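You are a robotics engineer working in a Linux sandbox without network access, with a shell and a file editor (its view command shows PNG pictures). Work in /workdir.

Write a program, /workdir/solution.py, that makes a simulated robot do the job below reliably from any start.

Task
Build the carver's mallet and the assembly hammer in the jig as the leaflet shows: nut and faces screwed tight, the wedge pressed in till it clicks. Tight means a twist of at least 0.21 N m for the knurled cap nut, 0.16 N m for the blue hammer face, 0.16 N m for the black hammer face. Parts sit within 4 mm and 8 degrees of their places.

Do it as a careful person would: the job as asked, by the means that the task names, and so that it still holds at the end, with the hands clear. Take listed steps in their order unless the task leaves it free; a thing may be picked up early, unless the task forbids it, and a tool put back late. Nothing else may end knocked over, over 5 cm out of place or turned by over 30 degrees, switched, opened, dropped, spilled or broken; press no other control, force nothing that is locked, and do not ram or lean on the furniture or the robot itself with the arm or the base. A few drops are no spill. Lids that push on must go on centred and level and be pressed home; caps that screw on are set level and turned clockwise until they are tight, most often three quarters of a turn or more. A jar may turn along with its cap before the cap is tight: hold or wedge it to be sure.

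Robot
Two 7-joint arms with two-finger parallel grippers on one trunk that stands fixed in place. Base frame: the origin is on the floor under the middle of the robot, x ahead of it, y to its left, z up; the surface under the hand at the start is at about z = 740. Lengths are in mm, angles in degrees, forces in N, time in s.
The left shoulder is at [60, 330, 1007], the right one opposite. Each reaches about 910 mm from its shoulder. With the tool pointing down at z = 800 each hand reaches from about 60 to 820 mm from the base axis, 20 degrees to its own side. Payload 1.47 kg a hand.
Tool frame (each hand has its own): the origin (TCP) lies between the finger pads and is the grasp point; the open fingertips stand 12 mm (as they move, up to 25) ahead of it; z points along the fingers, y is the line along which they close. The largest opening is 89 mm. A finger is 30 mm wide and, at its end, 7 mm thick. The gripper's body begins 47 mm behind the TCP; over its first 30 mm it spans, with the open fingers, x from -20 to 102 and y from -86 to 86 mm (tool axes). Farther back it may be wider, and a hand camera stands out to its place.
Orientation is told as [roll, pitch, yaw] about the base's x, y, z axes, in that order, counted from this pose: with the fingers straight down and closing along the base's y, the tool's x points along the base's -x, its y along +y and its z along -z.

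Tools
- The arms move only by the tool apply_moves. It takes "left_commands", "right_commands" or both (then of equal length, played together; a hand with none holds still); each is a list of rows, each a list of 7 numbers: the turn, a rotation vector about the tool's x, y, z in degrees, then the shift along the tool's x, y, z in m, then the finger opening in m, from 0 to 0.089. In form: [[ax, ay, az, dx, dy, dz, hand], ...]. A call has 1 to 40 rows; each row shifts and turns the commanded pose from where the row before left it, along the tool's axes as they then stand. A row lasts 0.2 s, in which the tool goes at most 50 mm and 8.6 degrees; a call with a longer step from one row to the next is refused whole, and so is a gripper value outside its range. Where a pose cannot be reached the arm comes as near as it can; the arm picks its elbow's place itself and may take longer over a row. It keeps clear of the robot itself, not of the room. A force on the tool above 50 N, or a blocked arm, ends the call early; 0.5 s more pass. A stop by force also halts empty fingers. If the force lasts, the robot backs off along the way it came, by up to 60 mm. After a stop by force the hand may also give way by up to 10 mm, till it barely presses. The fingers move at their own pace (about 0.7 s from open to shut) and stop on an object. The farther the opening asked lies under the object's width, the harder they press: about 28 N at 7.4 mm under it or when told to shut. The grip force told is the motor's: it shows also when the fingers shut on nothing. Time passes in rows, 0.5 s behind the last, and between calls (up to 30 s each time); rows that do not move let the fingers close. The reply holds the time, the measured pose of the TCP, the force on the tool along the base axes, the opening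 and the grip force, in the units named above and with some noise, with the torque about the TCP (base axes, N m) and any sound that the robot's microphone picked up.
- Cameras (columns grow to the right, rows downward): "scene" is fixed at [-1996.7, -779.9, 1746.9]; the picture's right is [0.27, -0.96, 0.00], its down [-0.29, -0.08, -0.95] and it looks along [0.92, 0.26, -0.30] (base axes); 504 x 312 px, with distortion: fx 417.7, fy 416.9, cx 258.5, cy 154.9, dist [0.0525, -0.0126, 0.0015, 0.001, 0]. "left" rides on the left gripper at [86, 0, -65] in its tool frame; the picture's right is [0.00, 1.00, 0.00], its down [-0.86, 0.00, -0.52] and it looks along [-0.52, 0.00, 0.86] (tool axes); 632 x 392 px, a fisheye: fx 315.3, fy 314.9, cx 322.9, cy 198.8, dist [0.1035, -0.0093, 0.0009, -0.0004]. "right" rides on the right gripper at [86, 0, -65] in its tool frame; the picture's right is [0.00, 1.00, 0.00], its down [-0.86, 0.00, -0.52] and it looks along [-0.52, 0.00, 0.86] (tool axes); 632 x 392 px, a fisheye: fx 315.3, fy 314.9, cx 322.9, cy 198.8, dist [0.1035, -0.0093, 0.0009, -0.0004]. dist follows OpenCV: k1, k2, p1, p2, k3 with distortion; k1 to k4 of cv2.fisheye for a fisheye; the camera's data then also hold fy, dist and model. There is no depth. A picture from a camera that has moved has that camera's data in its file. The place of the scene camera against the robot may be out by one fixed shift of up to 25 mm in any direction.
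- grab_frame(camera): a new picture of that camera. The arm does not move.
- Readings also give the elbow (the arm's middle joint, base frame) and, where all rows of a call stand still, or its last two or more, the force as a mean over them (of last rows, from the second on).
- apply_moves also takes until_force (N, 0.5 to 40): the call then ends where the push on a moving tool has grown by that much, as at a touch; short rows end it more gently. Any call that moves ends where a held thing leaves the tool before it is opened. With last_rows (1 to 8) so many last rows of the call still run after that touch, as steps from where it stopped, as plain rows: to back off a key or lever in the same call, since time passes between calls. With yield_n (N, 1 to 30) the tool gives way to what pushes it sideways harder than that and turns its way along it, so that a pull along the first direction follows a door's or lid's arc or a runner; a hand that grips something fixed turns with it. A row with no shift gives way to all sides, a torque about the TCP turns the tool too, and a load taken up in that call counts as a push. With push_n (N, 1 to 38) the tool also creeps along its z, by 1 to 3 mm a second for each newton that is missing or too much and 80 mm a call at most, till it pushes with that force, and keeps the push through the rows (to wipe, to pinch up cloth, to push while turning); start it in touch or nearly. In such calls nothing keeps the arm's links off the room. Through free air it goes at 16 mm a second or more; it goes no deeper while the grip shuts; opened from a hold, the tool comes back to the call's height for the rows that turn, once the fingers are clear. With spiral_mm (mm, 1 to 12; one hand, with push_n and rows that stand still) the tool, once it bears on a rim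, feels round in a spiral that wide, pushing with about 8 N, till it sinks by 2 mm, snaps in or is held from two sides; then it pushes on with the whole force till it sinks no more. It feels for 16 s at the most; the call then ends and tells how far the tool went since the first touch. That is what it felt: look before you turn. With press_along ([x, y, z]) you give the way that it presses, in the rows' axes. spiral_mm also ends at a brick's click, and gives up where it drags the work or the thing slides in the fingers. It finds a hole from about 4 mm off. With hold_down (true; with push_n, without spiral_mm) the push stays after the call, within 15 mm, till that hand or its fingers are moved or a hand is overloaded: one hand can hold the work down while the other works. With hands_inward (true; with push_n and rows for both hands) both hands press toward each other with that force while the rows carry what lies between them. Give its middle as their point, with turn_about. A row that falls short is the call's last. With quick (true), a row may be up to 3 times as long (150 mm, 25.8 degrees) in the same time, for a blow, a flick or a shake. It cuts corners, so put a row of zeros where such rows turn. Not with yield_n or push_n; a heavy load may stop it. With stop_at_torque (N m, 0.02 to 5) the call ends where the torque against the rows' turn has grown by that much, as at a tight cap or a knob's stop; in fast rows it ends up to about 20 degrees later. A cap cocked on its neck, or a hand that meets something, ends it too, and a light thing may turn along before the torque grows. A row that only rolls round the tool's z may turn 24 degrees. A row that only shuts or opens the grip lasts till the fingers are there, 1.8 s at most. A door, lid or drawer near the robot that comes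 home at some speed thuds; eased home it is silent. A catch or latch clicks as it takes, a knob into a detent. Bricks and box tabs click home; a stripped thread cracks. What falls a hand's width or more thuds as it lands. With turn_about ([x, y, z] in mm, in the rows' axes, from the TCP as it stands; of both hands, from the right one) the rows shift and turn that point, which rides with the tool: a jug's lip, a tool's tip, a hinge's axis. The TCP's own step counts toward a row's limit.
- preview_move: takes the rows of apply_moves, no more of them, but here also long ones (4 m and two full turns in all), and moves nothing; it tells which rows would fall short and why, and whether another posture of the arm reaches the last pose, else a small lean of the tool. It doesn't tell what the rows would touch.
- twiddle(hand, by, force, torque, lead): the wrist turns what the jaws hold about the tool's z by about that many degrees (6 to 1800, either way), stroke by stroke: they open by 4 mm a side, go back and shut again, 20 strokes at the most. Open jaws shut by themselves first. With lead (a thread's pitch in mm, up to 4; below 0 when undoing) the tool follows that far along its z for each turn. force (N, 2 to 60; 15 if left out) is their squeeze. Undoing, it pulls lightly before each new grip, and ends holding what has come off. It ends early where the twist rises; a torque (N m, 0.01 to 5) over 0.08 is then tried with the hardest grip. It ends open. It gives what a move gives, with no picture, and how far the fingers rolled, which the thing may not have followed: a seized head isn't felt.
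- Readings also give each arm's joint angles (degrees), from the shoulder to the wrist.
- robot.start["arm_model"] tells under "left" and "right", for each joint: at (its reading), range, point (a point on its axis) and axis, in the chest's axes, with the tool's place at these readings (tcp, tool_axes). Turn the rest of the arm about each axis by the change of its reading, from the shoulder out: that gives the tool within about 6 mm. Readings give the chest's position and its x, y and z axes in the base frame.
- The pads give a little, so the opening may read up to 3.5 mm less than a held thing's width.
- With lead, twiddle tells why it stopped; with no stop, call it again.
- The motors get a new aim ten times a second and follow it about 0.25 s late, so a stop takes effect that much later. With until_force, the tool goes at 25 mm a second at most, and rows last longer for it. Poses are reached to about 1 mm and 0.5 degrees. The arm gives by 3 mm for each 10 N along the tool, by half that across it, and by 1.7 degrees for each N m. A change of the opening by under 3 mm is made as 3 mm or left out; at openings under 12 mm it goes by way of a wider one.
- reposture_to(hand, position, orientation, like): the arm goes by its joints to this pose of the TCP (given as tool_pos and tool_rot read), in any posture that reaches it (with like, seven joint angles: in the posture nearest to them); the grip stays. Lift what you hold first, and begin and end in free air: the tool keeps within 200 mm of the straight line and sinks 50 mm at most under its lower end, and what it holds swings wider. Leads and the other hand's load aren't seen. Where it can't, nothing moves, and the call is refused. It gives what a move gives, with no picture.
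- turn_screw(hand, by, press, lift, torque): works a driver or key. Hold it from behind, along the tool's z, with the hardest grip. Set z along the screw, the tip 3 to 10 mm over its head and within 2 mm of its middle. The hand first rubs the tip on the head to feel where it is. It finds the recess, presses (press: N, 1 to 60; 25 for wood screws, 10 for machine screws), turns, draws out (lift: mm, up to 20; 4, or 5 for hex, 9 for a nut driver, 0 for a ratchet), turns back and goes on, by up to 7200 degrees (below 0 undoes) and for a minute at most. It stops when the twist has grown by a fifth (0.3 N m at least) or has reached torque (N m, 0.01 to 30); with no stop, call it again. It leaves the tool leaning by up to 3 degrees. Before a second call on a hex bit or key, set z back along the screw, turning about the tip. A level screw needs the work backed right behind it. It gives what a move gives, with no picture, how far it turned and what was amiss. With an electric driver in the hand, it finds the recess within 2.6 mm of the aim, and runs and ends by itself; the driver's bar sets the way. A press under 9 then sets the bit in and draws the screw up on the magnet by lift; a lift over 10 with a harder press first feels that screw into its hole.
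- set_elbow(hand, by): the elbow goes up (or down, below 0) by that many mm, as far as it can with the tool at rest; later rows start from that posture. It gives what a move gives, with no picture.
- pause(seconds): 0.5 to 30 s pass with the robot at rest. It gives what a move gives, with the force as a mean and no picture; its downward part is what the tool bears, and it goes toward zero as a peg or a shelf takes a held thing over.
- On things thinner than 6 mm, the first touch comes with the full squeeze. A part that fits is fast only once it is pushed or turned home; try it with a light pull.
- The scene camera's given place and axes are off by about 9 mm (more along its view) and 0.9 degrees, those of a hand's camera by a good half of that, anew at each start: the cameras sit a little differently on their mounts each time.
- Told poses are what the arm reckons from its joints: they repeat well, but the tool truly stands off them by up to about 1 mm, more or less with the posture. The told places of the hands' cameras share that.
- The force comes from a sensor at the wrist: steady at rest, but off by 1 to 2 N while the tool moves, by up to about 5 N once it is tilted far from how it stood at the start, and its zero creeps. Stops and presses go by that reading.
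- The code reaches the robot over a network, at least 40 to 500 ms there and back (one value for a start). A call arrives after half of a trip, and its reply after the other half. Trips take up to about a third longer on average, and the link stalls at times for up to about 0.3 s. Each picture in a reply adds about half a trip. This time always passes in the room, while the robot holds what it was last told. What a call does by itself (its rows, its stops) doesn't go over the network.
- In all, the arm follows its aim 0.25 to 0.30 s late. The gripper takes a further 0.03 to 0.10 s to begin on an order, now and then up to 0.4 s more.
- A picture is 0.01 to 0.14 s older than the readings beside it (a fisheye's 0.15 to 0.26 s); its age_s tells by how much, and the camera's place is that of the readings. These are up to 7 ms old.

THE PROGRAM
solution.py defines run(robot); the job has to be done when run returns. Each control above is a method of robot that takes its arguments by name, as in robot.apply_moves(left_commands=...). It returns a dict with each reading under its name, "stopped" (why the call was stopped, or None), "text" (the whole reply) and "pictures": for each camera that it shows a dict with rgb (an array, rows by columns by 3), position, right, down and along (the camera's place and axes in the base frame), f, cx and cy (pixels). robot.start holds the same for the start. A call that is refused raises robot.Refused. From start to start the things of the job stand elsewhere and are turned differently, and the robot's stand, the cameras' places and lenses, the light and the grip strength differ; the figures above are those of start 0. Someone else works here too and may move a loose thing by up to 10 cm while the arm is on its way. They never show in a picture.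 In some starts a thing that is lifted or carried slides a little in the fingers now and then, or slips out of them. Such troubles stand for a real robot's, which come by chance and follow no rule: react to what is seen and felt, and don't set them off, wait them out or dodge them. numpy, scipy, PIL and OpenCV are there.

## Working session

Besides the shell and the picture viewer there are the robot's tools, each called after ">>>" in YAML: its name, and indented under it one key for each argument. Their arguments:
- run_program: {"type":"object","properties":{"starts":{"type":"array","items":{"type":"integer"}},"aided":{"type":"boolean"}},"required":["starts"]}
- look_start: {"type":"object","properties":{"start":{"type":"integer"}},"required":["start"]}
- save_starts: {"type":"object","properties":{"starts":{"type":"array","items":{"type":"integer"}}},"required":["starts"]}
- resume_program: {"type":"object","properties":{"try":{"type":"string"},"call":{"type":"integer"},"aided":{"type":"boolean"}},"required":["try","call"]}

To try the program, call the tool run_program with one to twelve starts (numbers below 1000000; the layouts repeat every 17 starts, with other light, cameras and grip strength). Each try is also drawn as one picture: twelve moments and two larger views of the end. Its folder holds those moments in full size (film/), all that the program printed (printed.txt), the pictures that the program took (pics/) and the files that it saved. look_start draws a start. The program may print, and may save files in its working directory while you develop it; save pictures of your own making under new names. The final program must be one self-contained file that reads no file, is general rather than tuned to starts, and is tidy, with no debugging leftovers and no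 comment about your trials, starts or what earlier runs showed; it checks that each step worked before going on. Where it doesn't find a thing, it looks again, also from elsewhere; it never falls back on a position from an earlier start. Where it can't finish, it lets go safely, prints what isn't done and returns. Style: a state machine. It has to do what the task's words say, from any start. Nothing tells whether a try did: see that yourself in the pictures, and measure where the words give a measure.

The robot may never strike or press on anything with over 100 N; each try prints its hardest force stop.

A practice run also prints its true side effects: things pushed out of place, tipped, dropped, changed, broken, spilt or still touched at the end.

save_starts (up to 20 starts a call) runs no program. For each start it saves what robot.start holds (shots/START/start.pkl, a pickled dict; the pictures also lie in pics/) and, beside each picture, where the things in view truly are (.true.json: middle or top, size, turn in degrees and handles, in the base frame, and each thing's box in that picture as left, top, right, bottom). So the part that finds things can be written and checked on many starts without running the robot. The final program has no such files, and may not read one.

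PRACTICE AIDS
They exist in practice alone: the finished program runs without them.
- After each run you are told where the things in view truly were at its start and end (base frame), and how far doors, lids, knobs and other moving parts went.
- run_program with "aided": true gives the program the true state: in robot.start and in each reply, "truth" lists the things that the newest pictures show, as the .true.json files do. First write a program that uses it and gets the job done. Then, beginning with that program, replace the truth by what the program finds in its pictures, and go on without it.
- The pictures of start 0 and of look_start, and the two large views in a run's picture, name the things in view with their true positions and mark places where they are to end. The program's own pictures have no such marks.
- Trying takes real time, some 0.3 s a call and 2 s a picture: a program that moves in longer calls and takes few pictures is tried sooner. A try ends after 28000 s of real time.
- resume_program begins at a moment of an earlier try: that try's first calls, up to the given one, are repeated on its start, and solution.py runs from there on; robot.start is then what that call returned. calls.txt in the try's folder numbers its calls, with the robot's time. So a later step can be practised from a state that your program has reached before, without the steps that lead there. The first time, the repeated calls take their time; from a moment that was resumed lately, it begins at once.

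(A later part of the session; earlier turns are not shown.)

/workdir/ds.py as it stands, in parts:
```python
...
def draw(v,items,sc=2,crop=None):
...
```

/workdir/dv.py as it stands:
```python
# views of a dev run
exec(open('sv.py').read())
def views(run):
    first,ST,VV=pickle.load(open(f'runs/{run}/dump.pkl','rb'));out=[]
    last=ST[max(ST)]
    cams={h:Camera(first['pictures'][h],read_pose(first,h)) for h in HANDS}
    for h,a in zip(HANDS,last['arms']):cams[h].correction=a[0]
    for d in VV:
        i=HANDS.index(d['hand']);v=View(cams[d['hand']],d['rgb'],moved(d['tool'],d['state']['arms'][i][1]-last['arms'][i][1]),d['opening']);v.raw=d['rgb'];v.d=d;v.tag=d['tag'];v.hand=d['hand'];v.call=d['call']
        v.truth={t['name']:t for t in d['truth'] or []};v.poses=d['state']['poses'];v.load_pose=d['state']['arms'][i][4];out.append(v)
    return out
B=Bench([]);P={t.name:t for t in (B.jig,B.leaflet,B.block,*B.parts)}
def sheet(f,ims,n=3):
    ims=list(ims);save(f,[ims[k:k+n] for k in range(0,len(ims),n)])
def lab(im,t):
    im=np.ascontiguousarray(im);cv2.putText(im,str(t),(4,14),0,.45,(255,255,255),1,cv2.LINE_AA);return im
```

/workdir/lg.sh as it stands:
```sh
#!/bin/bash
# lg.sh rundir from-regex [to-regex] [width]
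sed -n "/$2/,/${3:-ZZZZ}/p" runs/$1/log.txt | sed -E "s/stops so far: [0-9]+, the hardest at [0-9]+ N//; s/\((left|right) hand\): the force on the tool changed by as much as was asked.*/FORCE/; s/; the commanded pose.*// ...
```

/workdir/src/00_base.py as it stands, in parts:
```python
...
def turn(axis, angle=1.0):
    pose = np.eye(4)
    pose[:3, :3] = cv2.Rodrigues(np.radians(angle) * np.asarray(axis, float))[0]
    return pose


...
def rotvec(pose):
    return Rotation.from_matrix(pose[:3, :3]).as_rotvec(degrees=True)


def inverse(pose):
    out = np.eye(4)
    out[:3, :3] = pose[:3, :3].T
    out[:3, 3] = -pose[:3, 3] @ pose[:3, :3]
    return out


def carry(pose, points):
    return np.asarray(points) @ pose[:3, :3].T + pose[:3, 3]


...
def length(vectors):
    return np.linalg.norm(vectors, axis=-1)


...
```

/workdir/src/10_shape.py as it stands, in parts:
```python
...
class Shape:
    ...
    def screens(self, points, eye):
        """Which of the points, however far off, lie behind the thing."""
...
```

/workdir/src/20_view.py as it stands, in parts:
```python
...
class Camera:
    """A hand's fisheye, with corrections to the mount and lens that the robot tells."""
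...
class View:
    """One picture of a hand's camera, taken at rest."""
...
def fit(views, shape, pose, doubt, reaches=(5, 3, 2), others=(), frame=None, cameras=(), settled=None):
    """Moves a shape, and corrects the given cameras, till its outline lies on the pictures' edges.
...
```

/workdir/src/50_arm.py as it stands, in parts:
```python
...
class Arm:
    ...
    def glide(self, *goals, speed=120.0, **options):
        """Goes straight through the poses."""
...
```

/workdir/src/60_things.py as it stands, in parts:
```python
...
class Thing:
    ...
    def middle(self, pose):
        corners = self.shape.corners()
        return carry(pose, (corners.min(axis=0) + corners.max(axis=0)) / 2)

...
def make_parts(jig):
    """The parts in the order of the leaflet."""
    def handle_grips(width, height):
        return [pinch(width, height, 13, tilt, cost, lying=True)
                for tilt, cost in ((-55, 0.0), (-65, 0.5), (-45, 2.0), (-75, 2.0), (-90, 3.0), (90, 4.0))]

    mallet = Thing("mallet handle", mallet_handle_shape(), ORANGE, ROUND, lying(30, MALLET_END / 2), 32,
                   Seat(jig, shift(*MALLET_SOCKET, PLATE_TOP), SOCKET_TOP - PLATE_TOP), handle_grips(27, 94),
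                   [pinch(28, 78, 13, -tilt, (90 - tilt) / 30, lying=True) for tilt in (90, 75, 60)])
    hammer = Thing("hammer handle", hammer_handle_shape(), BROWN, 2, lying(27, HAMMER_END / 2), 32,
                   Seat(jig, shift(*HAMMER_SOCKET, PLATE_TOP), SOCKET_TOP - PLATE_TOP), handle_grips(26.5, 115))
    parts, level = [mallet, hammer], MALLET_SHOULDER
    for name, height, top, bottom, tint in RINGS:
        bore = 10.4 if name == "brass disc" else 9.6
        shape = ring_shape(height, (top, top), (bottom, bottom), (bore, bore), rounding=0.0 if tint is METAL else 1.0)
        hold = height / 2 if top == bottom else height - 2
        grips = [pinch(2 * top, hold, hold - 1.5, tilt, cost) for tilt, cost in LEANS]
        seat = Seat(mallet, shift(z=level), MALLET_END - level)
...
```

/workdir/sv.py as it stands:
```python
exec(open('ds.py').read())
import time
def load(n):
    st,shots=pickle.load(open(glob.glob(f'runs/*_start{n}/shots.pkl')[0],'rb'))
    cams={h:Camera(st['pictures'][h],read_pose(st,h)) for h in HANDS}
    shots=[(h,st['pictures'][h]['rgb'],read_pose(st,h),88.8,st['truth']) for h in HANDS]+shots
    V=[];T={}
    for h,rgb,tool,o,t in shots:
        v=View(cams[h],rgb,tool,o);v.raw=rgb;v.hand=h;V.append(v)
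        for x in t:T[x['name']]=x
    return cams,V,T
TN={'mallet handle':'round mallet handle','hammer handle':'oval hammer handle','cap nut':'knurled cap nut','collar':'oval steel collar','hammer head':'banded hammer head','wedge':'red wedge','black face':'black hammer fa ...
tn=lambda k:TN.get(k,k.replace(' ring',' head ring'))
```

```bash
cd /workdir && ./lg.sh 021_start47 "== steady blue" "== finish" 190 | head -90
```

```text
== steady blue face right tilt 0 after call 760 cpu 36
761 1344.9 apply l 4 [417.0, 465.9, 1116.6] F [0.3, 0.6, 0.2] M [-0.07, 0.01, -0.02] o 55.6 0.0 q [-32 -18 8 110 3 87 22]
762 1346.1 repos l [437.0, 447.5, 1118.1] F [-0.3, 0.2, 0.2] M [-0.02, -0.06, -0.02] o 55.6 0.1 q [-16 -15 -2 108 0 87 32]
763 1348.1 apply l 6 [532.6, 294.9, 1122.8] F [0.2, 0.3, 0.5] M [-0.02, 0.0, -0.01] o 55.6 0.1 q [-7 0 11 91 0 89 70]
764 1349.3 repos l [541.1, 263.7, 1120.5] F [-0.1, 0.3, 0.1] M [-0.03, -0.04, -0.02] o 55.6 0.0 q [-5 3 13 89 0 89 76]
765 1350.7 repos l [548.7, 230.9, 1117.6] F [-0.1, 0.6, 0.4] M [-0.06, -0.03, -0.02] o 55.6 0.1 q [12 5 -1 86 1 89 82]
766 1353.2 apply l 9 [525.1, -18.8, 1027.5] F [-0.2, -0.2, 1.0] M [0.06, -0.05, -0.01] o 55.6 0.0 q [ 32 21 7 79 -3 80 128]
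767 1354.2 repos l [524.1, -19.6, 1027.7] F [0.0, 0.1, 0.3] M [-0.01, -0.02, -0.01] o 55.6 0.1 q [ 40 21 -4 79 1 80 126]
 # travel 22 off [-0. -0. 1. -0. -0. 0. 0.]
768 1355.3 apply l 1 [524.3, -19.4, 1027.8] F [-0.1, 0.3, 0.3] M [-0.03, -0.04, -0.01] o 74.4 0.0 
769 pic left view 72
 # lean [ 0.49 5.31 -1.02] [-1.36 0.13 -0.02] 0.389
770 1359.0 apply l 13 {uf: 6} [525.2, -19.6, 971.6] F [-0.1, 0.5, 0.4] M [-0.07, -0.03, -0.02] o 74.4 0.1 q [ 40 22 -3 88 2 71 126]
771 1360.3 apply l 1 [525.3, -19.6, 971.9] F [0.0, 0.6, 0.6] M [-0.07, -0.04, -0.01] o 50.1 24.6 
772 1361.2 apply l 1 {uf: 8} [525.1, -19.9, 971.9] F [0.0, -0.1, 0.5] M [-0.07, 0.01, -0.02] o 50.1 24.7 
773 1362.3 pause l [524.5, -19.3, 971.9] F [0.0, 0.0, 0.2] M [-0.1, -0.03, -0.02] o 50.1 25.1 
774 pic left view 73
 # look 
== insert blue face right tilt 0 after call 774 cpu 36
775 1363.4 apply r 1 [524.8, -109.3, 965.9] F [0.1, -0.3, -1.2] M [0.09, -0.02, 0.02] o 45.6 23.8 
776 1365.1 apply r 5 {uf: 8, yield_n: 2} [525.4, -87.2, 965.9] F [-0.6, -5.3, -0.2] M [0.05, -0.02, 0.09] o 45.6 24.4 q [ -4 22 4 122 89 89 -84]
 # left to go [ 0.8 -0.18 -4.13]
== screw blue face right tilt 0 after call 776 cpu 36
777 1372.0 apply r 31 [524.1, -82.8, 968.1] F [-4.1, -4.1, 4.3] M [-0.21, -0.06, 0.05] o 45.6 24.0 q [ -5 21 5 122 89 88 111]
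778 1373.9 apply r 7 {uf: 5} [523.2, -85.3, 967.5] F [-2.2, -1.5, 2.5] M [-0.03, 0.0, 0.02] o 45.6 23.9 q [ -5 22 5 122 88 89 111] STOP 6 FORCE
779 1374.9 apply r 1 [524.6, -85.1, 966.4] F [0.1, -0.3, -0.4] M [0.01, -0.01, 0.03] o 55.6 0.1 
780 1381.8 apply r 31 [525.1, -93.9, 965.6] F [0.1, -0.3, -0.4] M [0.02, -0.01, 0.03] o 55.6 0.0 q [ -8 22 7 122 87 89 -84]
781 1382.9 apply r 1 [524.9, -94.1, 967.6] F [-2.3, -1.7, 3.7] M [0.19, -0.03, 0.1] o 45.2 22.4 
782 1384.0 apply r 32 {stop_at_torque: 0.16} [524.9, -94.0, 967.9] F [-0.6, -1.6, 0.8] M [0.05, 0.02, 0.06] o 45.2 22.5 q [ -8 22 7 122 87 89 -83] STOP 3 (right hand): the torque grew by the
783 1385.1 apply r 1 [525.0, -94.0, 968.0] F [0.1, -0.5, -0.3] M [0.01, -0.01, 0.03] o 56.0 0.2 
784 1386.0 apply r 1 [525.5, -93.6, 965.8] F [-0.3, -0.3, -0.7] M [0.07, -0.01, -0.01] o 56.0 0.0 
785 1387.6 apply r 1 [525.1, -94.1, 967.6] F [-3.0, -3.0, 3.9] M [0.12, 0.01, 0.09] o 45.2 27.1 
786 1388.4 apply r 1 [525.5, -93.8, 967.7] F [-3.1, -3.5, 7.1] M [0.42, -0.04, 0.11] o 45.2 27.4 
787 1389.3 apply r 1 [525.7, -93.4, 967.7] F [-4.1, -4.1, 10.9] M [0.54, -0.05, 0.21] o 45.2 27.4 
788 1390.2 apply r 1 [525.3, -93.7, 967.6] F [-3.7, -3.2, 12.3] M [0.6, -0.05, 0.19] o 45.2 27.9 
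789 1391.1 apply r 1 [525.7, -93.8, 967.6] F [-3.9, -3.5, 15.9] M [0.79, -0.04, 0.08] o 45.2 28.0 
790 1391.9 apply r 1 [525.8, -93.8, 967.4] F [-5.4, -4.4, 20.1] M [0.75, -0.05, 0.14] o 45.2 27.8 
791 1392.8 apply r 1 [525.9, -93.8, 967.4] F [-5.8, -4.8, 21.8] M [0.81, -0.05, 0.14] o 45.2 27.6 
792 1393.7 apply r 1 [525.8, -94.3, 967.4] F [-5.1, -5.2, 24.7] M [0.95, -0.05, 0.09] o 45.2 27.2 
793 1394.5 apply r 1 [526.0, -94.4, 967.4] F [-6.2, -6.4, 27.7] M [0.88, -0.05, 0.16] o 44.9 27.8 
794 1395.4 apply r 1 [526.1, -95.0, 966.6] F [-5.4, -7.2, 30.6] M [0.84, -0.05, 0.08] o 44.5 27.9 
795 1398.0 apply r 1 [525.2, -95.7, 967.7] F [0.4, -0.4, -0.5] M [0.05, -0.02, 0.06] o 55.6 0.3 
 # twists [0.05 0.06 0.06 0.06 0.07 0.07 0.07 0.08 0.08] 0.01 0.019 turned 195.328
796 1398.8 apply r 1 [525.1, -95.6, 967.6] F [0.4, -0.4, -0.5] M [0.05, -0.02, 0.07] o 55.6 0.0 
797 1400.9 apply r 7 [523.1, -92.6, 956.1] F [-7.2, -5.7, 16.0] M [0.46, -0.13, 0.24] o 59.1 10.0 q [ -8 23 8 122 86 88 -84]
798 1402.9 apply r 1 [522.9, -92.7, 962.5] F [-11.9, -9.2, 28.2] M [0.92, -0.34, 0.39] o 44.5 27.7 
799 1404.0 apply r 32 {stop_at_torque: 0.16} [523.5, -93.1, 963.6] F [-0.2, -1.8, 2.4] M [-0.02, -0.01, -0.04] o 44.5 26.7 q [ -8 22 8 122 86 89 -84] STOP 2 (right hand): the torque grew by 
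800 1405.5 apply r 1 [523.4, -93.4, 963.6] F [-0.1, -0.2, -0.6] M [0.05, -0.02, 0.0] o 56.0 0.0 
801 1406.4 apply r 1 [526.0, -92.3, 964.4] F [-0.2, 0.0, -0.5] M [0.03, -0.02, -0.01] o 56.0 0.0 
802 1408.0 apply r 1 [525.6, -92.7, 965.1] F [-0.3, -0.3, -0.5] M [0.08, -0.04, 0.03] o 44.5 27.7 
803 1408.8 apply r 1 [525.2, -92.9, 965.9] F [-1.4, 1.4, -0.5] M [-0.02, -0.03, 0.08] o 44.5 27.5 
804 1409.9 apply r 1 [525.4, -93.3, 966.3] F [-1.7, 2.0, -0.1] M [-0.1, -0.06, 0.03] o 44.5 27.2 
805 1410.8 apply r 1 [525.5, -93.9, 966.5] F [-3.0, 1.9, 1.4] M [-0.24, -0.1, 0.02] o 44.5 27.3 
806 1411.6 apply r 1 [525.1, -93.8, 967.2] F [-2.7, 1.6, 3.5] M [-0.31, -0.13, -0.02] o 44.5 27.2 
807 1412.5 apply r 1 [526.1, -93.8, 967.5] F [-3.8, 0.6, 7.6] M [-0.32, -0.16, 0.04] o 44.5 27.5 
808 1413.4 apply r 1 [525.7, -94.3, 967.7] F [-4.8, 0.1, 11.3] M [-0.26, -0.17, 0.11] o 44.5 27.3 
809 1414.2 apply r 1 [525.9, -94.2, 968.1] F [-5.5, -2.4, 15.6] M [-0.31, -0.2, 0.22] o 44.5 27.5 heard: pop
810 1415.1 apply r 1 [526.2, -94.1, 968.6] F [-6.6, -3.2, 19.6] M [-0.04, -0.23, 0.16] o 44.5 27.0 
811 1417.1 apply r 1 [525.5, -93.5, 969.9] F [0.0, -0.1, -0.6] M [0.06, -0.02, 0.01] o 56.0 0.1 heard: snap
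 # twists [0.03 0.06 0.1 0.13 0.17 0.18 0.22 0.27] 0.019 0.02 turned 240.161
== let_go blue face right tilt 0 after call 811 cpu 36
812 1418.0 apply r 1 [525.4, -93.4, 969.8] F [0.1, -0.2, -0.4] M [0.03, -0.01, 0.02] o 56.0 0.1 
813 1419.2 apply r 3 [525.3, -149.4, 957.5] F [0.1, -0.4, -0.4] M [0.03, -0.02, 0.03] o 56.0 0.0 
814 1420.4 pause r [525.2, -149.0, 957.4] F [0.1, -0.5, -0.2] M [-0.01, -0.02, 0.02] o 56.0 0.1 
815 pic right view 74
 # look 
816 1421.9 apply l 1 [530.9, -16.6, 971.5] F [-0.2, 0.3, -0.2] M [-0.03, -0.05, -0.02] o 74.4 0.0 
817 1423.3 apply l 4 [530.6, -16.5, 1027.2] F [0.2, -0.1, -0.5] M [0.03, 0.01, -0.02] o 74.4 0.0 q [ 39 22 -4 78 2 80 128]
818 1424.5 pause l [530.5, -16.6, 1027.1] F [0.2, 0.1, -0.2] M [0.01, 0.01, -0.02] o 74.4 0.0 
819 pic left view 75
 # look 
== choose after call 819 cpu 36
== finish blue face right tilt 0 after call 819 cpu 36
```

```bash
cd /workdir && ls runs/021_start47/pics | wc -l; ls -la --time-style=full-iso runs/021_start4*/film.png runs/021_start4*/log.txt | awk '{print $7,$9}'; cat > tm.py <<'EOF'
import sys,re,collections
T=collections.Counter();C=collections.Counter();P=collections.Counter();n=len(sys.argv)-1
for r in sys.argv[1:]:
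    t=0;s=''
    for l in open(f'runs/{r}/log.txt'):
        w=l.split()
        if w[0]=='==':s=w[1]
        elif w[0].isdigit() and w[1]=='pic':P[s]+=1
        elif w[0].isdigit() and re.match(r'[\d.]+$',w[1]):T[s]+=float(w[1])-t;t=float(w[1]);C[s]+=1
for s in T:print('%-9s %5.0f s %4.0f calls %3.0f pics'%(s,T[s]/n,C[s]/n,P[s]/n))
print(sum(T.values())/n,sum(C.values())/n,sum(P.values())/n)
EOF
python3 tm.py 021_start4{6,7,8,9}; grep -h twid runs/01*/log.txt runs/0*/printed.txt | cut -c1-420 | head
```

```text
158
00:00:00.000000000 runs/021_start46/film.png
05:30:07.179671424 runs/021_start46/log.txt
00:00:00.000000000 runs/021_start47/film.png
05:09:33.419577120 runs/021_start47/log.txt
00:00:00.000000000 runs/021_start48/film.png
05:23:37.950780308 runs/021_start48/log.txt
00:00:00.000000000 runs/021_start49/film.png
05:14:13.898756517 runs/021_start49/log.txt
survey      142 s   79 calls  14 pics
approach    261 s  110 calls  18 pics
take        117 s   54 calls   0 pics
bring       169 s   77 calls  18 pics
insert       83 s   35 calls   0 pics
let_go       75 s   57 calls  19 pics
steady       57 s   31 calls   6 pics
screw       708 s  370 calls   0 pics
put_down     10 s    4 calls   0 pics
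finish       16 s    7 calls   0 pics
recover       1 s    0 calls   0 pics
search        9 s    5 calls   1 pics
press        14 s    4 calls   0 pics
1662.800000000001 833.75 75.5
```

```bash
cd /workdir && ./lg.sh 021_start48 "== approach cream" "== approach red" 150 | head -40;  ./lg.sh 021_start48 "== insert mallet" "== let_go" 150 | head -30; for s in 46 47 48 49; do awk '/^== insert/{printf " %s:",$3} /left to go/{printf "x"}' runs/021_start$s/log.txt; echo; done; grep -B1 SLID runs/021*/log.txt | grep -v -- "^--" | grep "in hand"
```

```text
== approach cream ring left tilt 45 after call 183 cpu 15
184 344.1 apply l 25 [384.8, 355.0, 826.4] F [0.2, -0.1, -2.0] M [0.2, -0.04, 0.03] o 56.8 0.0 q [ 49 26 -16 135 130 -49 -28]
185 345.5 repos l [385.2, 355.1, 825.9] F [-0.1, 0.2, -1.6] M [0.13, -0.06, -0.02] o 56.8 0.1 q [ 32 25 2 136 123 -54 -21]
 # travel 25 off [-1. -0. 1. 0. -0. -1. 0.]
186 346.7 apply l 1 [385.2, 355.1, 825.9] F [-0.2, 0.1, -1.7] M [0.16, -0.06, -0.02] o 72.0 0.0 
187 pic left view 26
 # seen [0.65 0.81 0. ] 0.88
== take cream ring left tilt 45 after call 187 cpu 15
188 350.5 apply l 13 {uf: 6} [386.0, 356.5, 770.4] F [-0.2, 0.2, -1.6] M [0.14, -0.07, -0.02] o 72.0 0.0 q [ 34 35 1 136 118 -49 -12]
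189 351.7 apply l 1 [385.8, 356.5, 770.3] F [-0.3, 0.3, -1.5] M [0.14, -0.07, -0.02] o 49.6 22.9 
190 353.3 apply l 4 [385.5, 356.2, 826.0] F [0.2, 0.3, -2.0] M [0.15, -0.02, 0.02] o 49.6 22.8 q [ 31 25 3 136 123 -54 -22]
== bring cream ring left tilt 45 after call 190 cpu 15
191 357.4 apply l 12 [644.3, 108.2, 985.8] F [0.4, -1.8, -1.4] M [0.13, -0.11, 0.2] o 49.6 22.8 q [ 32 13 0 120 69 -14 -22]
192 358.9 repos l [646.5, 87.3, 1004.1] F [0.2, -1.8, -1.0] M [0.13, -0.07, 0.21] o 49.6 22.9 q [ 38 12 -6 119 65 -10 -21]
193 361.4 apply l 4 [640.5, 29.9, 1064.5] F [0.2, -1.8, -0.6] M [0.15, -0.03, 0.18] o 49.6 22.7 q [ 52 8 -23 116 38 5 -11]
194 364.0 apply l 9 [614.6, 23.5, 1047.8] F [0.1, -1.8, -0.7] M [0.18, -0.04, 0.18] o 49.6 23.3 q [ 54 6 -25 118 12 12 -10]
195 365.4 repos l [615.1, 22.4, 1047.4] F [0.0, -1.7, -1.1] M [0.16, -0.1, 0.18] o 49.6 22.5 q [ 44 5 -15 118 8 11 -7]
 # travel 26 off [ 0. -0. -0. 0. 0. -0. -0.]
196 366.7 pause l [615.1, 22.4, 1047.2] F [0.1, -1.6, -0.7] M [0.16, -0.04, 0.15] o 49.6 22.9 
197 pic left view 27
 # in hand [-0.29 0.31 0.99] [-0.11 -0.77 -0.12] 0.752
== insert cream ring left tilt 45 after call 197 cpu 16
198 368.2 apply l 1 [615.4, 24.1, 1024.1] F [0.0, -1.9, -0.8] M [0.18, -0.06, 0.18] o 49.6 22.6 
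199 373.6 apply l 22 {uf: 8, yield_n: 2} [615.8, 23.0, 926.4] F [-0.2, -1.7, 0.5] M [0.17, -0.01, 0.17] o 49.6 22.9 q [ 27 18 6 124 23 -8 -22] STOP 22
 # left to go [0.86 0.2 1.92]
== let_go cream ring left tilt 45 after call 199 cpu 16
200 374.8 apply l 1 [615.9, 22.9, 926.3] F [0.0, -1.7, -0.4] M [0.17, -0.04, 0.17] o 60.0 0.1 
201 376.2 apply l 3 [582.0, 42.4, 964.4] F [-0.1, -2.9, -0.5] M [0.27, -0.07, 0.27] o 60.0 0.1 
202 377.5 pause l [582.1, 42.3, 964.6] F [0.0, -1.7, -0.5] M [0.15, -0.05, 0.16] o 60.0 0.1 
203 pic left view 28
 # look 
== choose after call 203 cpu 16
== approach red ring left tilt 45 after call 203 cpu 16
== insert mallet handle left tilt 55 after call 113 cpu 11
114 200.6 apply l 1 [624.0, 35.9, 901.3] F [1.4, -2.8, 1.5] M [0.52, 0.05, -0.24] o 27.2 25.9 
115 203.9 apply l 12 {uf: 8, yield_n: 2} [624.0, 35.5, 850.7] F [1.4, -2.1, 3.0] M [0.51, 0.07, -0.29] o 27.2 25.6 q [ 5 45 9 84 54 68 58] STOP 12 FOR
 # left to go [ 0.35 -0.38 0.33]
== let_go mallet handle left tilt 55 after call 115 cpu 11
 mallet:xxxxxx hammer:x brass:x brown:x cream:x red:x yellow:x black:x orange:x brass:x cap:x collar:x hammer:x wedge:x black:x blue:x
 mallet:xx hammer:x brass:x brown:x cream:x red:x yellow:x black:x orange:x brass:x cap:x collar:x hammer:x wedge:x black:x blue:x
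 mallet:x hammer:x brass:x brown:x cream:x red:x yellow:x black:x orange:x brass:x cap:x collar:x hammer:x wedge:x black:x blue:x
 mallet:x hammer:x brass:x brown:x cream:x red:x yellow:x black:x orange:x brass:x cap:x collar:x hammer:x wedge:x black:x blue:x
runs/021_start46/log.txt-   # in hand [1.42 0.03 2.55] [ 0.16 -1.19 -0.29] 0.916
runs/021_start46/log.txt-   # in hand [-0.56  0.42 -4.11] [-0.06 -0.66 -0.05] 0.807
runs/021_start46/log.txt-   # in hand [-2.36 -0.01  2.24] [ 0.09 -3.03 -0.16] 0.911
runs/021_start46/log.txt-   # in hand [ 0.23  0.28 -0.67] [ 0.08 -3.95  0.07] 0.741
runs/021_start47/log.txt-   # in hand [-2.    0.16  1.89] [-0.07  2.53  0.1 ] 0.848
```

```bash
cd /workdir
cat > t6.py <<'EOF'
exec(open('dv.py').read())
ims=[];keep=[]
for s in (46,47,48,49):
    V=[v for v in views(f'021_start{s}') if v.tag[0] in('steady','let_go','bring') and ('face' in v.tag[1] or 'wedge' in v.tag[1])]
    for v in V:keep.append((s,v.tag,v.hand,v.camera.__dict__,v.raw,v.tool,v.d['opening'],v.poses,v.truth))
    V=[v for v in V if v.tag[0]=='steady']
    for v in (V[0],V[2],V[3]):
        t=v.truth.get('banded hammer head');print(s,v.tag,t and t['middle'],P['hammer head'].middle(v.poses['hammer head']))
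        ims.append(cv2.resize(draw(v,[(P['hammer head'].shape,v.poses['hammer head'])],1),None,fx=.85,fy=.85))
sheet('v/a.png',ims,3);pickle.dump(keep,open('lean.pkl','wb'))
EOF
python3 t6.py
```

```text
Traceback (most recent call last):
  File "/workdir/t6.py", line 8, in <module>
    t=v.truth.get('banded hammer head');print(s,v.tag,t and t['middle'],P['hammer head'].middle(v.poses['hammer head']))
                                                            ~^^^^^^^^^^
KeyError: 'middle'
```

View /workdir/v/a.png

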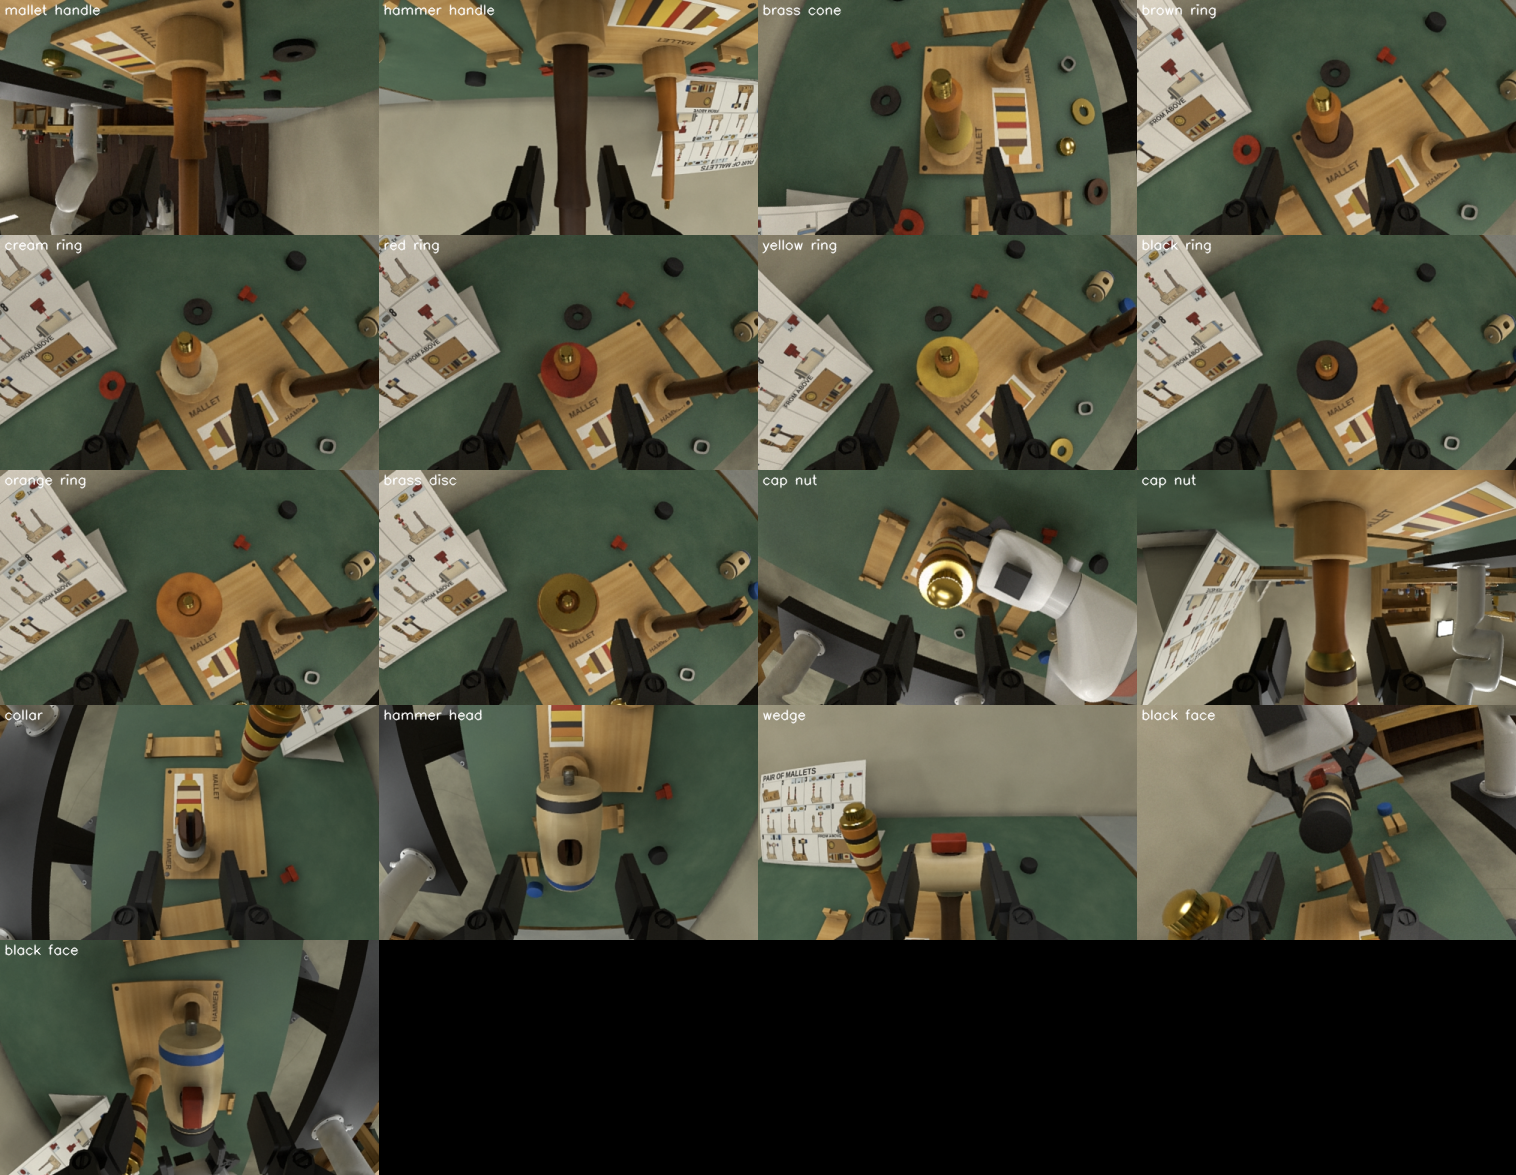

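```bash
cd /workdir && rm v/a.png; sed -i "s/t and t\['middle'\]/t and list(t.values())[1:3]/" t6.py; python3 t6.py
```

```text
46 ('steady', 'black face') [[575.0, -170.0, 966.0], [44.0, 50.0, 108.0]] [ 574.5  -169.48  965.69]
46 ('steady', 'blue face') [[577.0, -158.0, 966.0], [44.0, 50.0, 108.0]] [ 574.5  -169.48  965.69]
46 ('steady', 'blue face') [[575.0, -159.0, 966.0], [44.0, 50.0, 108.0]] [ 574.5  -169.48  965.69]
47 ('steady', 'black face') [[525.0, -20.0, 966.0], [44.0, 50.0, 108.0]] [524.57 -19.65 965.7 ]
47 ('steady', 'blue face') [[526.0, -9.0, 966.0], [44.0, 50.0, 108.0]] [524.57 -19.65 965.7 ]
47 ('steady', 'blue face') [[524.0, -8.0, 966.0], [44.0, 50.0, 108.0]] [524.57 -19.65 965.7 ]
48 ('steady', 'black face') [[525.0, -120.0, 966.0], [44.0, 50.0, 108.0]] [ 524.54 -120.24  966.78]
48 ('steady', 'blue face') [[526.0, -109.0, 966.0], [44.0, 50.0, 108.0]] [ 524.54 -120.24  966.78]
48 ('steady', 'blue face') [[524.0, -109.0, 966.0], [44.0, 50.0, 108.0]] [ 524.54 -120.24  966.78]
49 ('steady', 'black face') [[525.0, -70.0, 966.0], [44.0, 50.0, 108.0]] [524.48 -69.96 966.23]
49 ('steady', 'blue face') [[527.0, -60.0, 966.0], [44.0, 50.0, 108.0]] [524.48 -69.96 966.23]
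49 ('steady', 'blue face') [[525.0, -71.0, 966.0], [44.0, 50.0, 108.0]] [524.48 -69.96 966.23]
```

View /workdir/v/a.png

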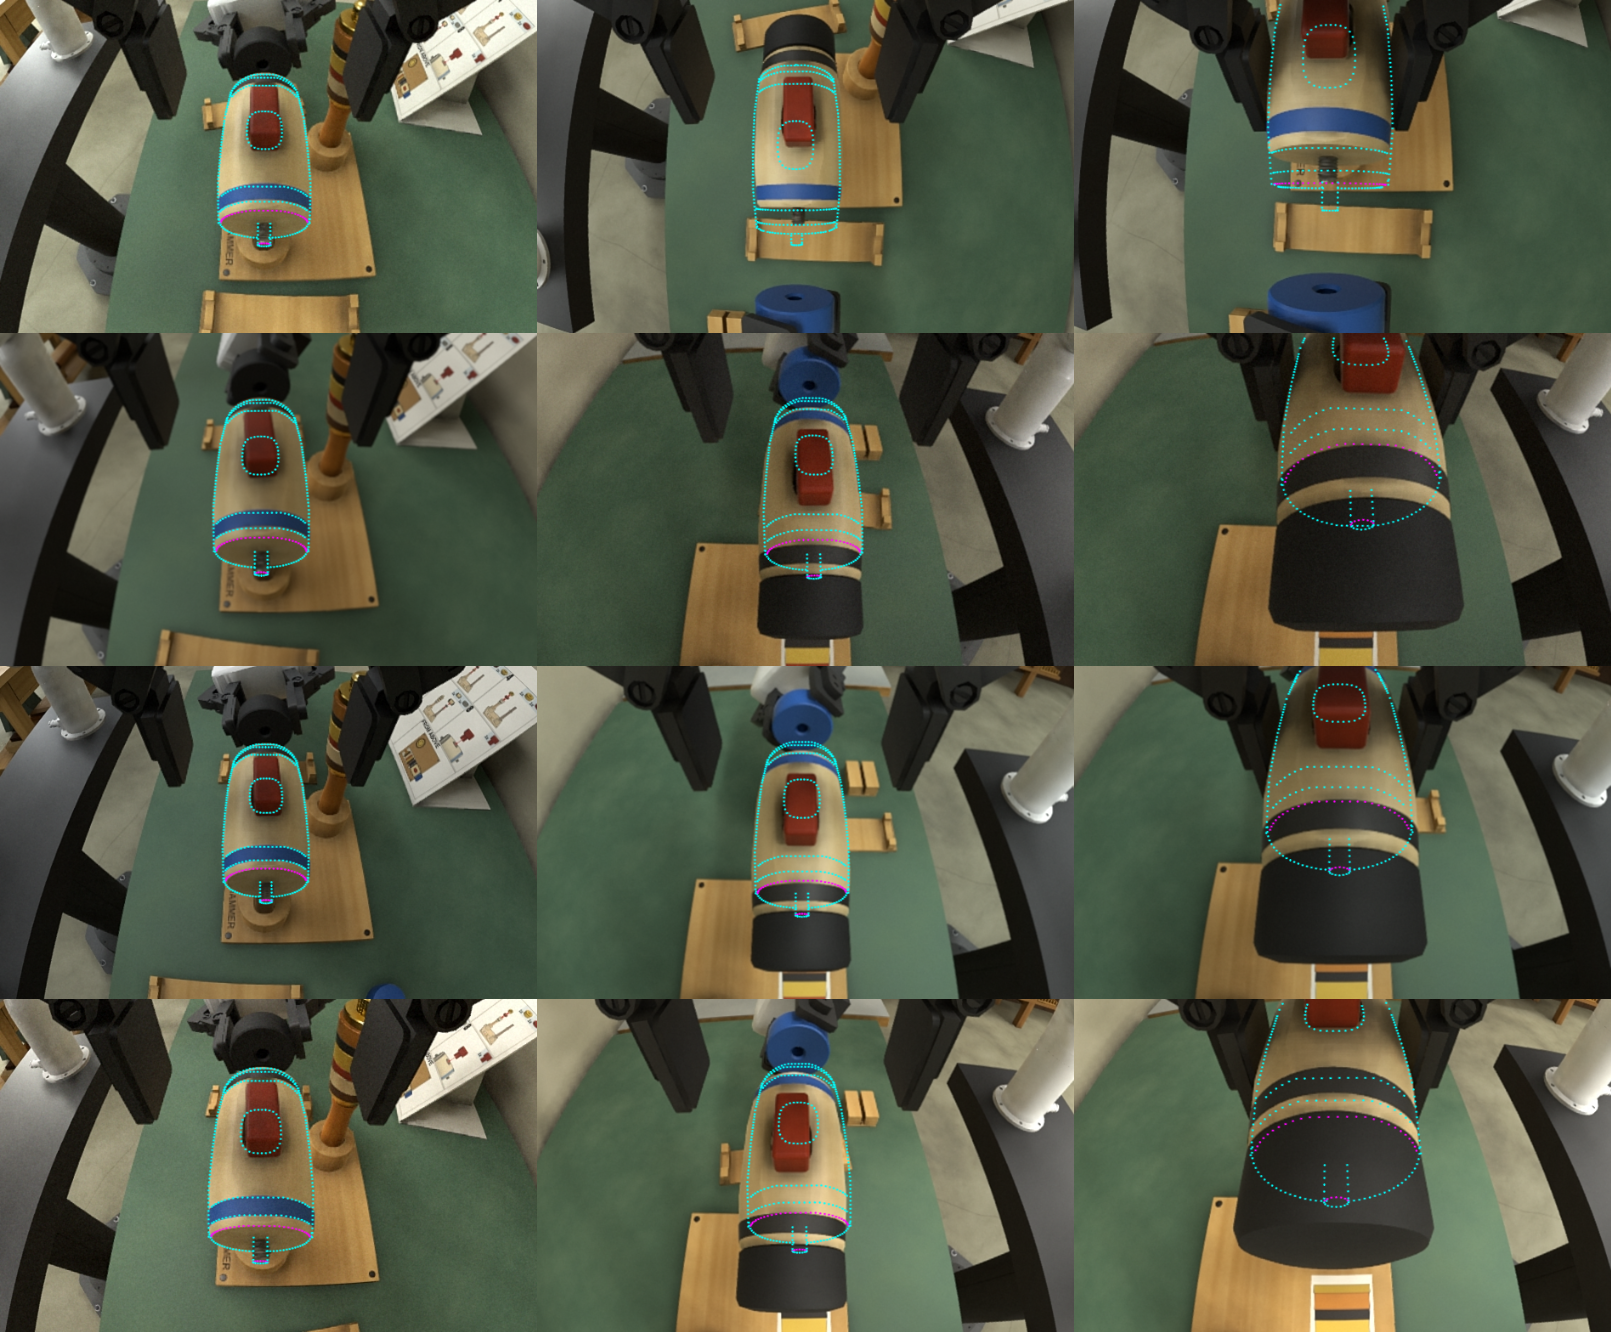

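```bash
cd /workdir && cat >> src/10_shape.py <<'EOF'
@dataclass
class Cluster:
    """Shapes that are joined, each with its pose."""
    members: list

    def outline(self, eye):
        found = []
        for shape, pose in self.members:
            points, tangents, weights = shape.outline(carry(inverse(pose), eye))
            points, seen = carry(pose, points), np.ones(len(points), bool)
            for other, at in self.members:
                if other is not shape:
                    seen &= ~other.screens(carry(inverse(at), points), carry(inverse(at), eye))
            found.append((points[seen], tangents[seen] @ pose[:3, :3].T, weights[seen]))
        return [np.concatenate(column) for column in zip(*found)]


EOF
cat > t7.py <<'EOF'
exec(open('dv.py').read())
for s,tag,hand,cd,raw,tool,o,poses,truth in pickle.load(open('lean.pkl','rb')):
    c=Camera.__new__(Camera);c.__dict__=cd;v=View(c,raw,tool,o)
    names=['hammer head','wedge','black face','blue face'];names=names[:names.index(tag[1])+(tag[0]=='let_go')]
    if 'banded hammer head' not in truth or tag[0]=='bring' or tag[1]=='wedge':continue
    cl=Cluster([(P[n].shape,poses[n]) for n in names]);foot=poses['hammer handle'];t=time.time()
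    best,support,k=None,0,0;R=[]
    for way in sorted(itertools.product((0,-1.5,1.5,-3,3),(0,-2,2),(0,)),key=length):
        r=fit([v],cl,foot@turn(way)@inverse(foot),(.3,.3,.3,1,1,2),(10,6,4,3,2),(),foot);R.append(r)
    R.sort(key=lambda r:-r[1]);m=P['hammer head'].middle(poses['hammer head']);best,sup=R[0]
    sec=next((r[1] for r in R if length(carry(r[0],m)-carry(best,m))>3),0)
    tr=np.array(list(truth['banded hammer head'].values())[1])
    print(s,tag,hand,o,'err',carry(best,m)-tr,'lean',carry(best,m)-m,rotvec(best)[2].round(1),'sup %.2f second %.2f  %.1fs'%(sup,sec,time.time()-t))
EOF
python3 t7.py
```

```text
46 ('steady', 'black face') right 74.7 err [-0.33  1.    0.51] lean [0.17 0.48 0.82] -0.1 sup 0.70 second 0.47  0.4s
46 ('steady', 'black face') right 49.9 err [-0.13  1.38  0.72] lean [-0.63  0.87  1.03] 0.4 sup 0.63 second 0.43  0.4s
46 ('let_go', 'black face') left 55.2 err [-0.04  0.79  0.48] lean [-0.54 -3.73  0.79] 0.1 sup 0.60 second 0.56  0.4s
46 ('let_go', 'black face') right 74.1 err [-0.19  1.11  0.49] lean [ 2.31 12.6   0.8 ] -0.3 sup 0.68 second 0.51  0.5s
46 ('steady', 'blue face') left 74.4 err [-0.98  0.41  0.56] lean [ 1.52 11.9   0.86] -0.4 sup 0.65 second 0.40  0.5s
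46 ('steady', 'blue face') left 50.5 err [-0.68  0.52  0.37] lean [-0.18 11.    0.68] -0.9 sup 0.62 second 0.35  0.5s
46 ('let_go', 'blue face') right 56.1 err [ 1.07 -4.91 -1.59] lean [ 0.57  3.58 -0.28] 1.1 sup 0.60 second 0.56  0.5s
46 ('let_go', 'blue face') left 74.4 err [-1.   -0.12  0.18] lean [-0.5   0.37  0.48] 0.7 sup 0.63 second 0.46  0.6s
47 ('steady', 'black face') right 74.8 err [-0.47  0.68  0.43] lean [-0.05  0.33  0.72] 0.2 sup 0.63 second 0.43  0.4s
47 ('steady', 'black face') right 50.1 err [0.18 1.07 0.55] lean [-0.39 -0.28  0.84] -0.1 sup 0.59 second 0.39  0.4s
47 ('let_go', 'black face') left 55.6 err [-0.03  0.18  0.18] lean [ 1.4  -4.16  0.47] 0.2 sup 0.70 second 0.59  0.4s
47 ('let_go', 'black face') right 74.0 err [-0.38  1.42  0.39] lean [ 1.05 12.07  0.68] -0.5 sup 0.63 second 0.50  0.6s
47 ('steady', 'blue face') left 74.4 err [-0.24  1.53  0.74] lean [ 1.18 12.19  1.04] -0.5 sup 0.63 second 0.41  0.5s
47 ('steady', 'blue face') left 50.1 err [0.23 0.93 1.82] lean [-0.34 12.58  2.12] 0.0 sup 0.65 second 0.32  0.4s
47 ('let_go', 'blue face') right 56.0 err [ 0.45 -2.66 -0.62] lean [4.87 9.99 0.68] 2.8 sup 0.51 second 0.33  0.5s
47 ('let_go', 'blue face') left 74.4 err [-0.13  0.43  0.69] lean [0.3  0.09 0.98] 2.3 sup 0.68 second 0.49  0.6s
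48 ('steady', 'black face') right 74.8 err [-0.09 -0.34  1.33] lean [ 0.37 -0.11  0.55] 0.3 sup 0.76 second 0.48  0.4s
48 ('steady', 'black face') right 50.0 err [-0.58 -0.13  1.66] lean [-0.12  0.11  0.88] 0.4 sup 0.68 second 0.47  0.4s
48 ('let_go', 'black face') left 55.5 err [-0.41 -0.7  -0.63] lean [ 1.05 -4.46 -0.41] 0.9 sup 0.64 second 0.52  0.4s
48 ('let_go', 'black face') right 74.0 err [-0.72  0.27  1.6 ] lean [ 0.74 11.51  0.81] 0.1 sup 0.72 second 0.51  0.6s
48 ('steady', 'blue face') left 74.4 err [-0.92 -0.04  1.76] lean [ 0.54 11.19  0.98] 0.0 sup 0.66 second 0.41  0.5s
48 ('steady', 'blue face') left 50.0 err [0.2  0.11 2.77] lean [-0.34 11.34  1.99] -0.2 sup 0.67 second 0.41  0.5s
48 ('let_go', 'blue face') right 56.0 err [ 0.7  -1.85 -0.51] lean [ 1.16  8.38 -0.29] 1.1 sup 0.66 second 0.59  0.5s
48 ('let_go', 'blue face') left 74.4 err [-0.17 -0.8   1.35] lean [0.29 0.43 0.57] 1.3 sup 0.70 second 0.51  0.7s
49 ('steady', 'black face') right 74.1 err [-0.02 -0.29  1.17] lean [ 0.5  -0.33  0.94] -0.3 sup 0.68 second 0.46  0.4s
49 ('steady', 'black face') right 49.9 err [-0.37 -0.37  1.33] lean [ 0.15 -0.41  1.1 ] 0.2 sup 0.58 second 0.37  0.4s
49 ('let_go', 'black face') left 55.8 err [-0.02 -0.42  0.26] lean [ 0.5  -3.46  0.03] 0.0 sup 0.70 second 0.50  0.4s
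49 ('let_go', 'black face') right 74.1 err [0.05 0.14 0.97] lean [ 2.57 10.09  0.74] -0.6 sup 0.67 second 0.50  0.6s
49 ('steady', 'blue face') left 74.9 err [0.01 0.28 0.76] lean [ 2.53 10.24  0.53] -0.8 sup 0.63 second 0.41  0.5s
49 ('steady', 'blue face') left 49.9 err [-0.27 -0.09  0.95] lean [ 0.25 -1.14  0.72] -0.4 sup 0.47 second 0.39  0.4s
49 ('let_go', 'blue face') right 55.8 err [ 0.01 -0.17  0.1 ] lean [ 2.53  3.78 -0.12] 0.8 sup 0.69 second 0.45  0.5s
49 ('let_go', 'blue face') left 74.1 err [-0.33 -0.4   0.61] lean [1.19 0.56 0.38] 0.3 sup 0.67 second 0.48  0.7s
```

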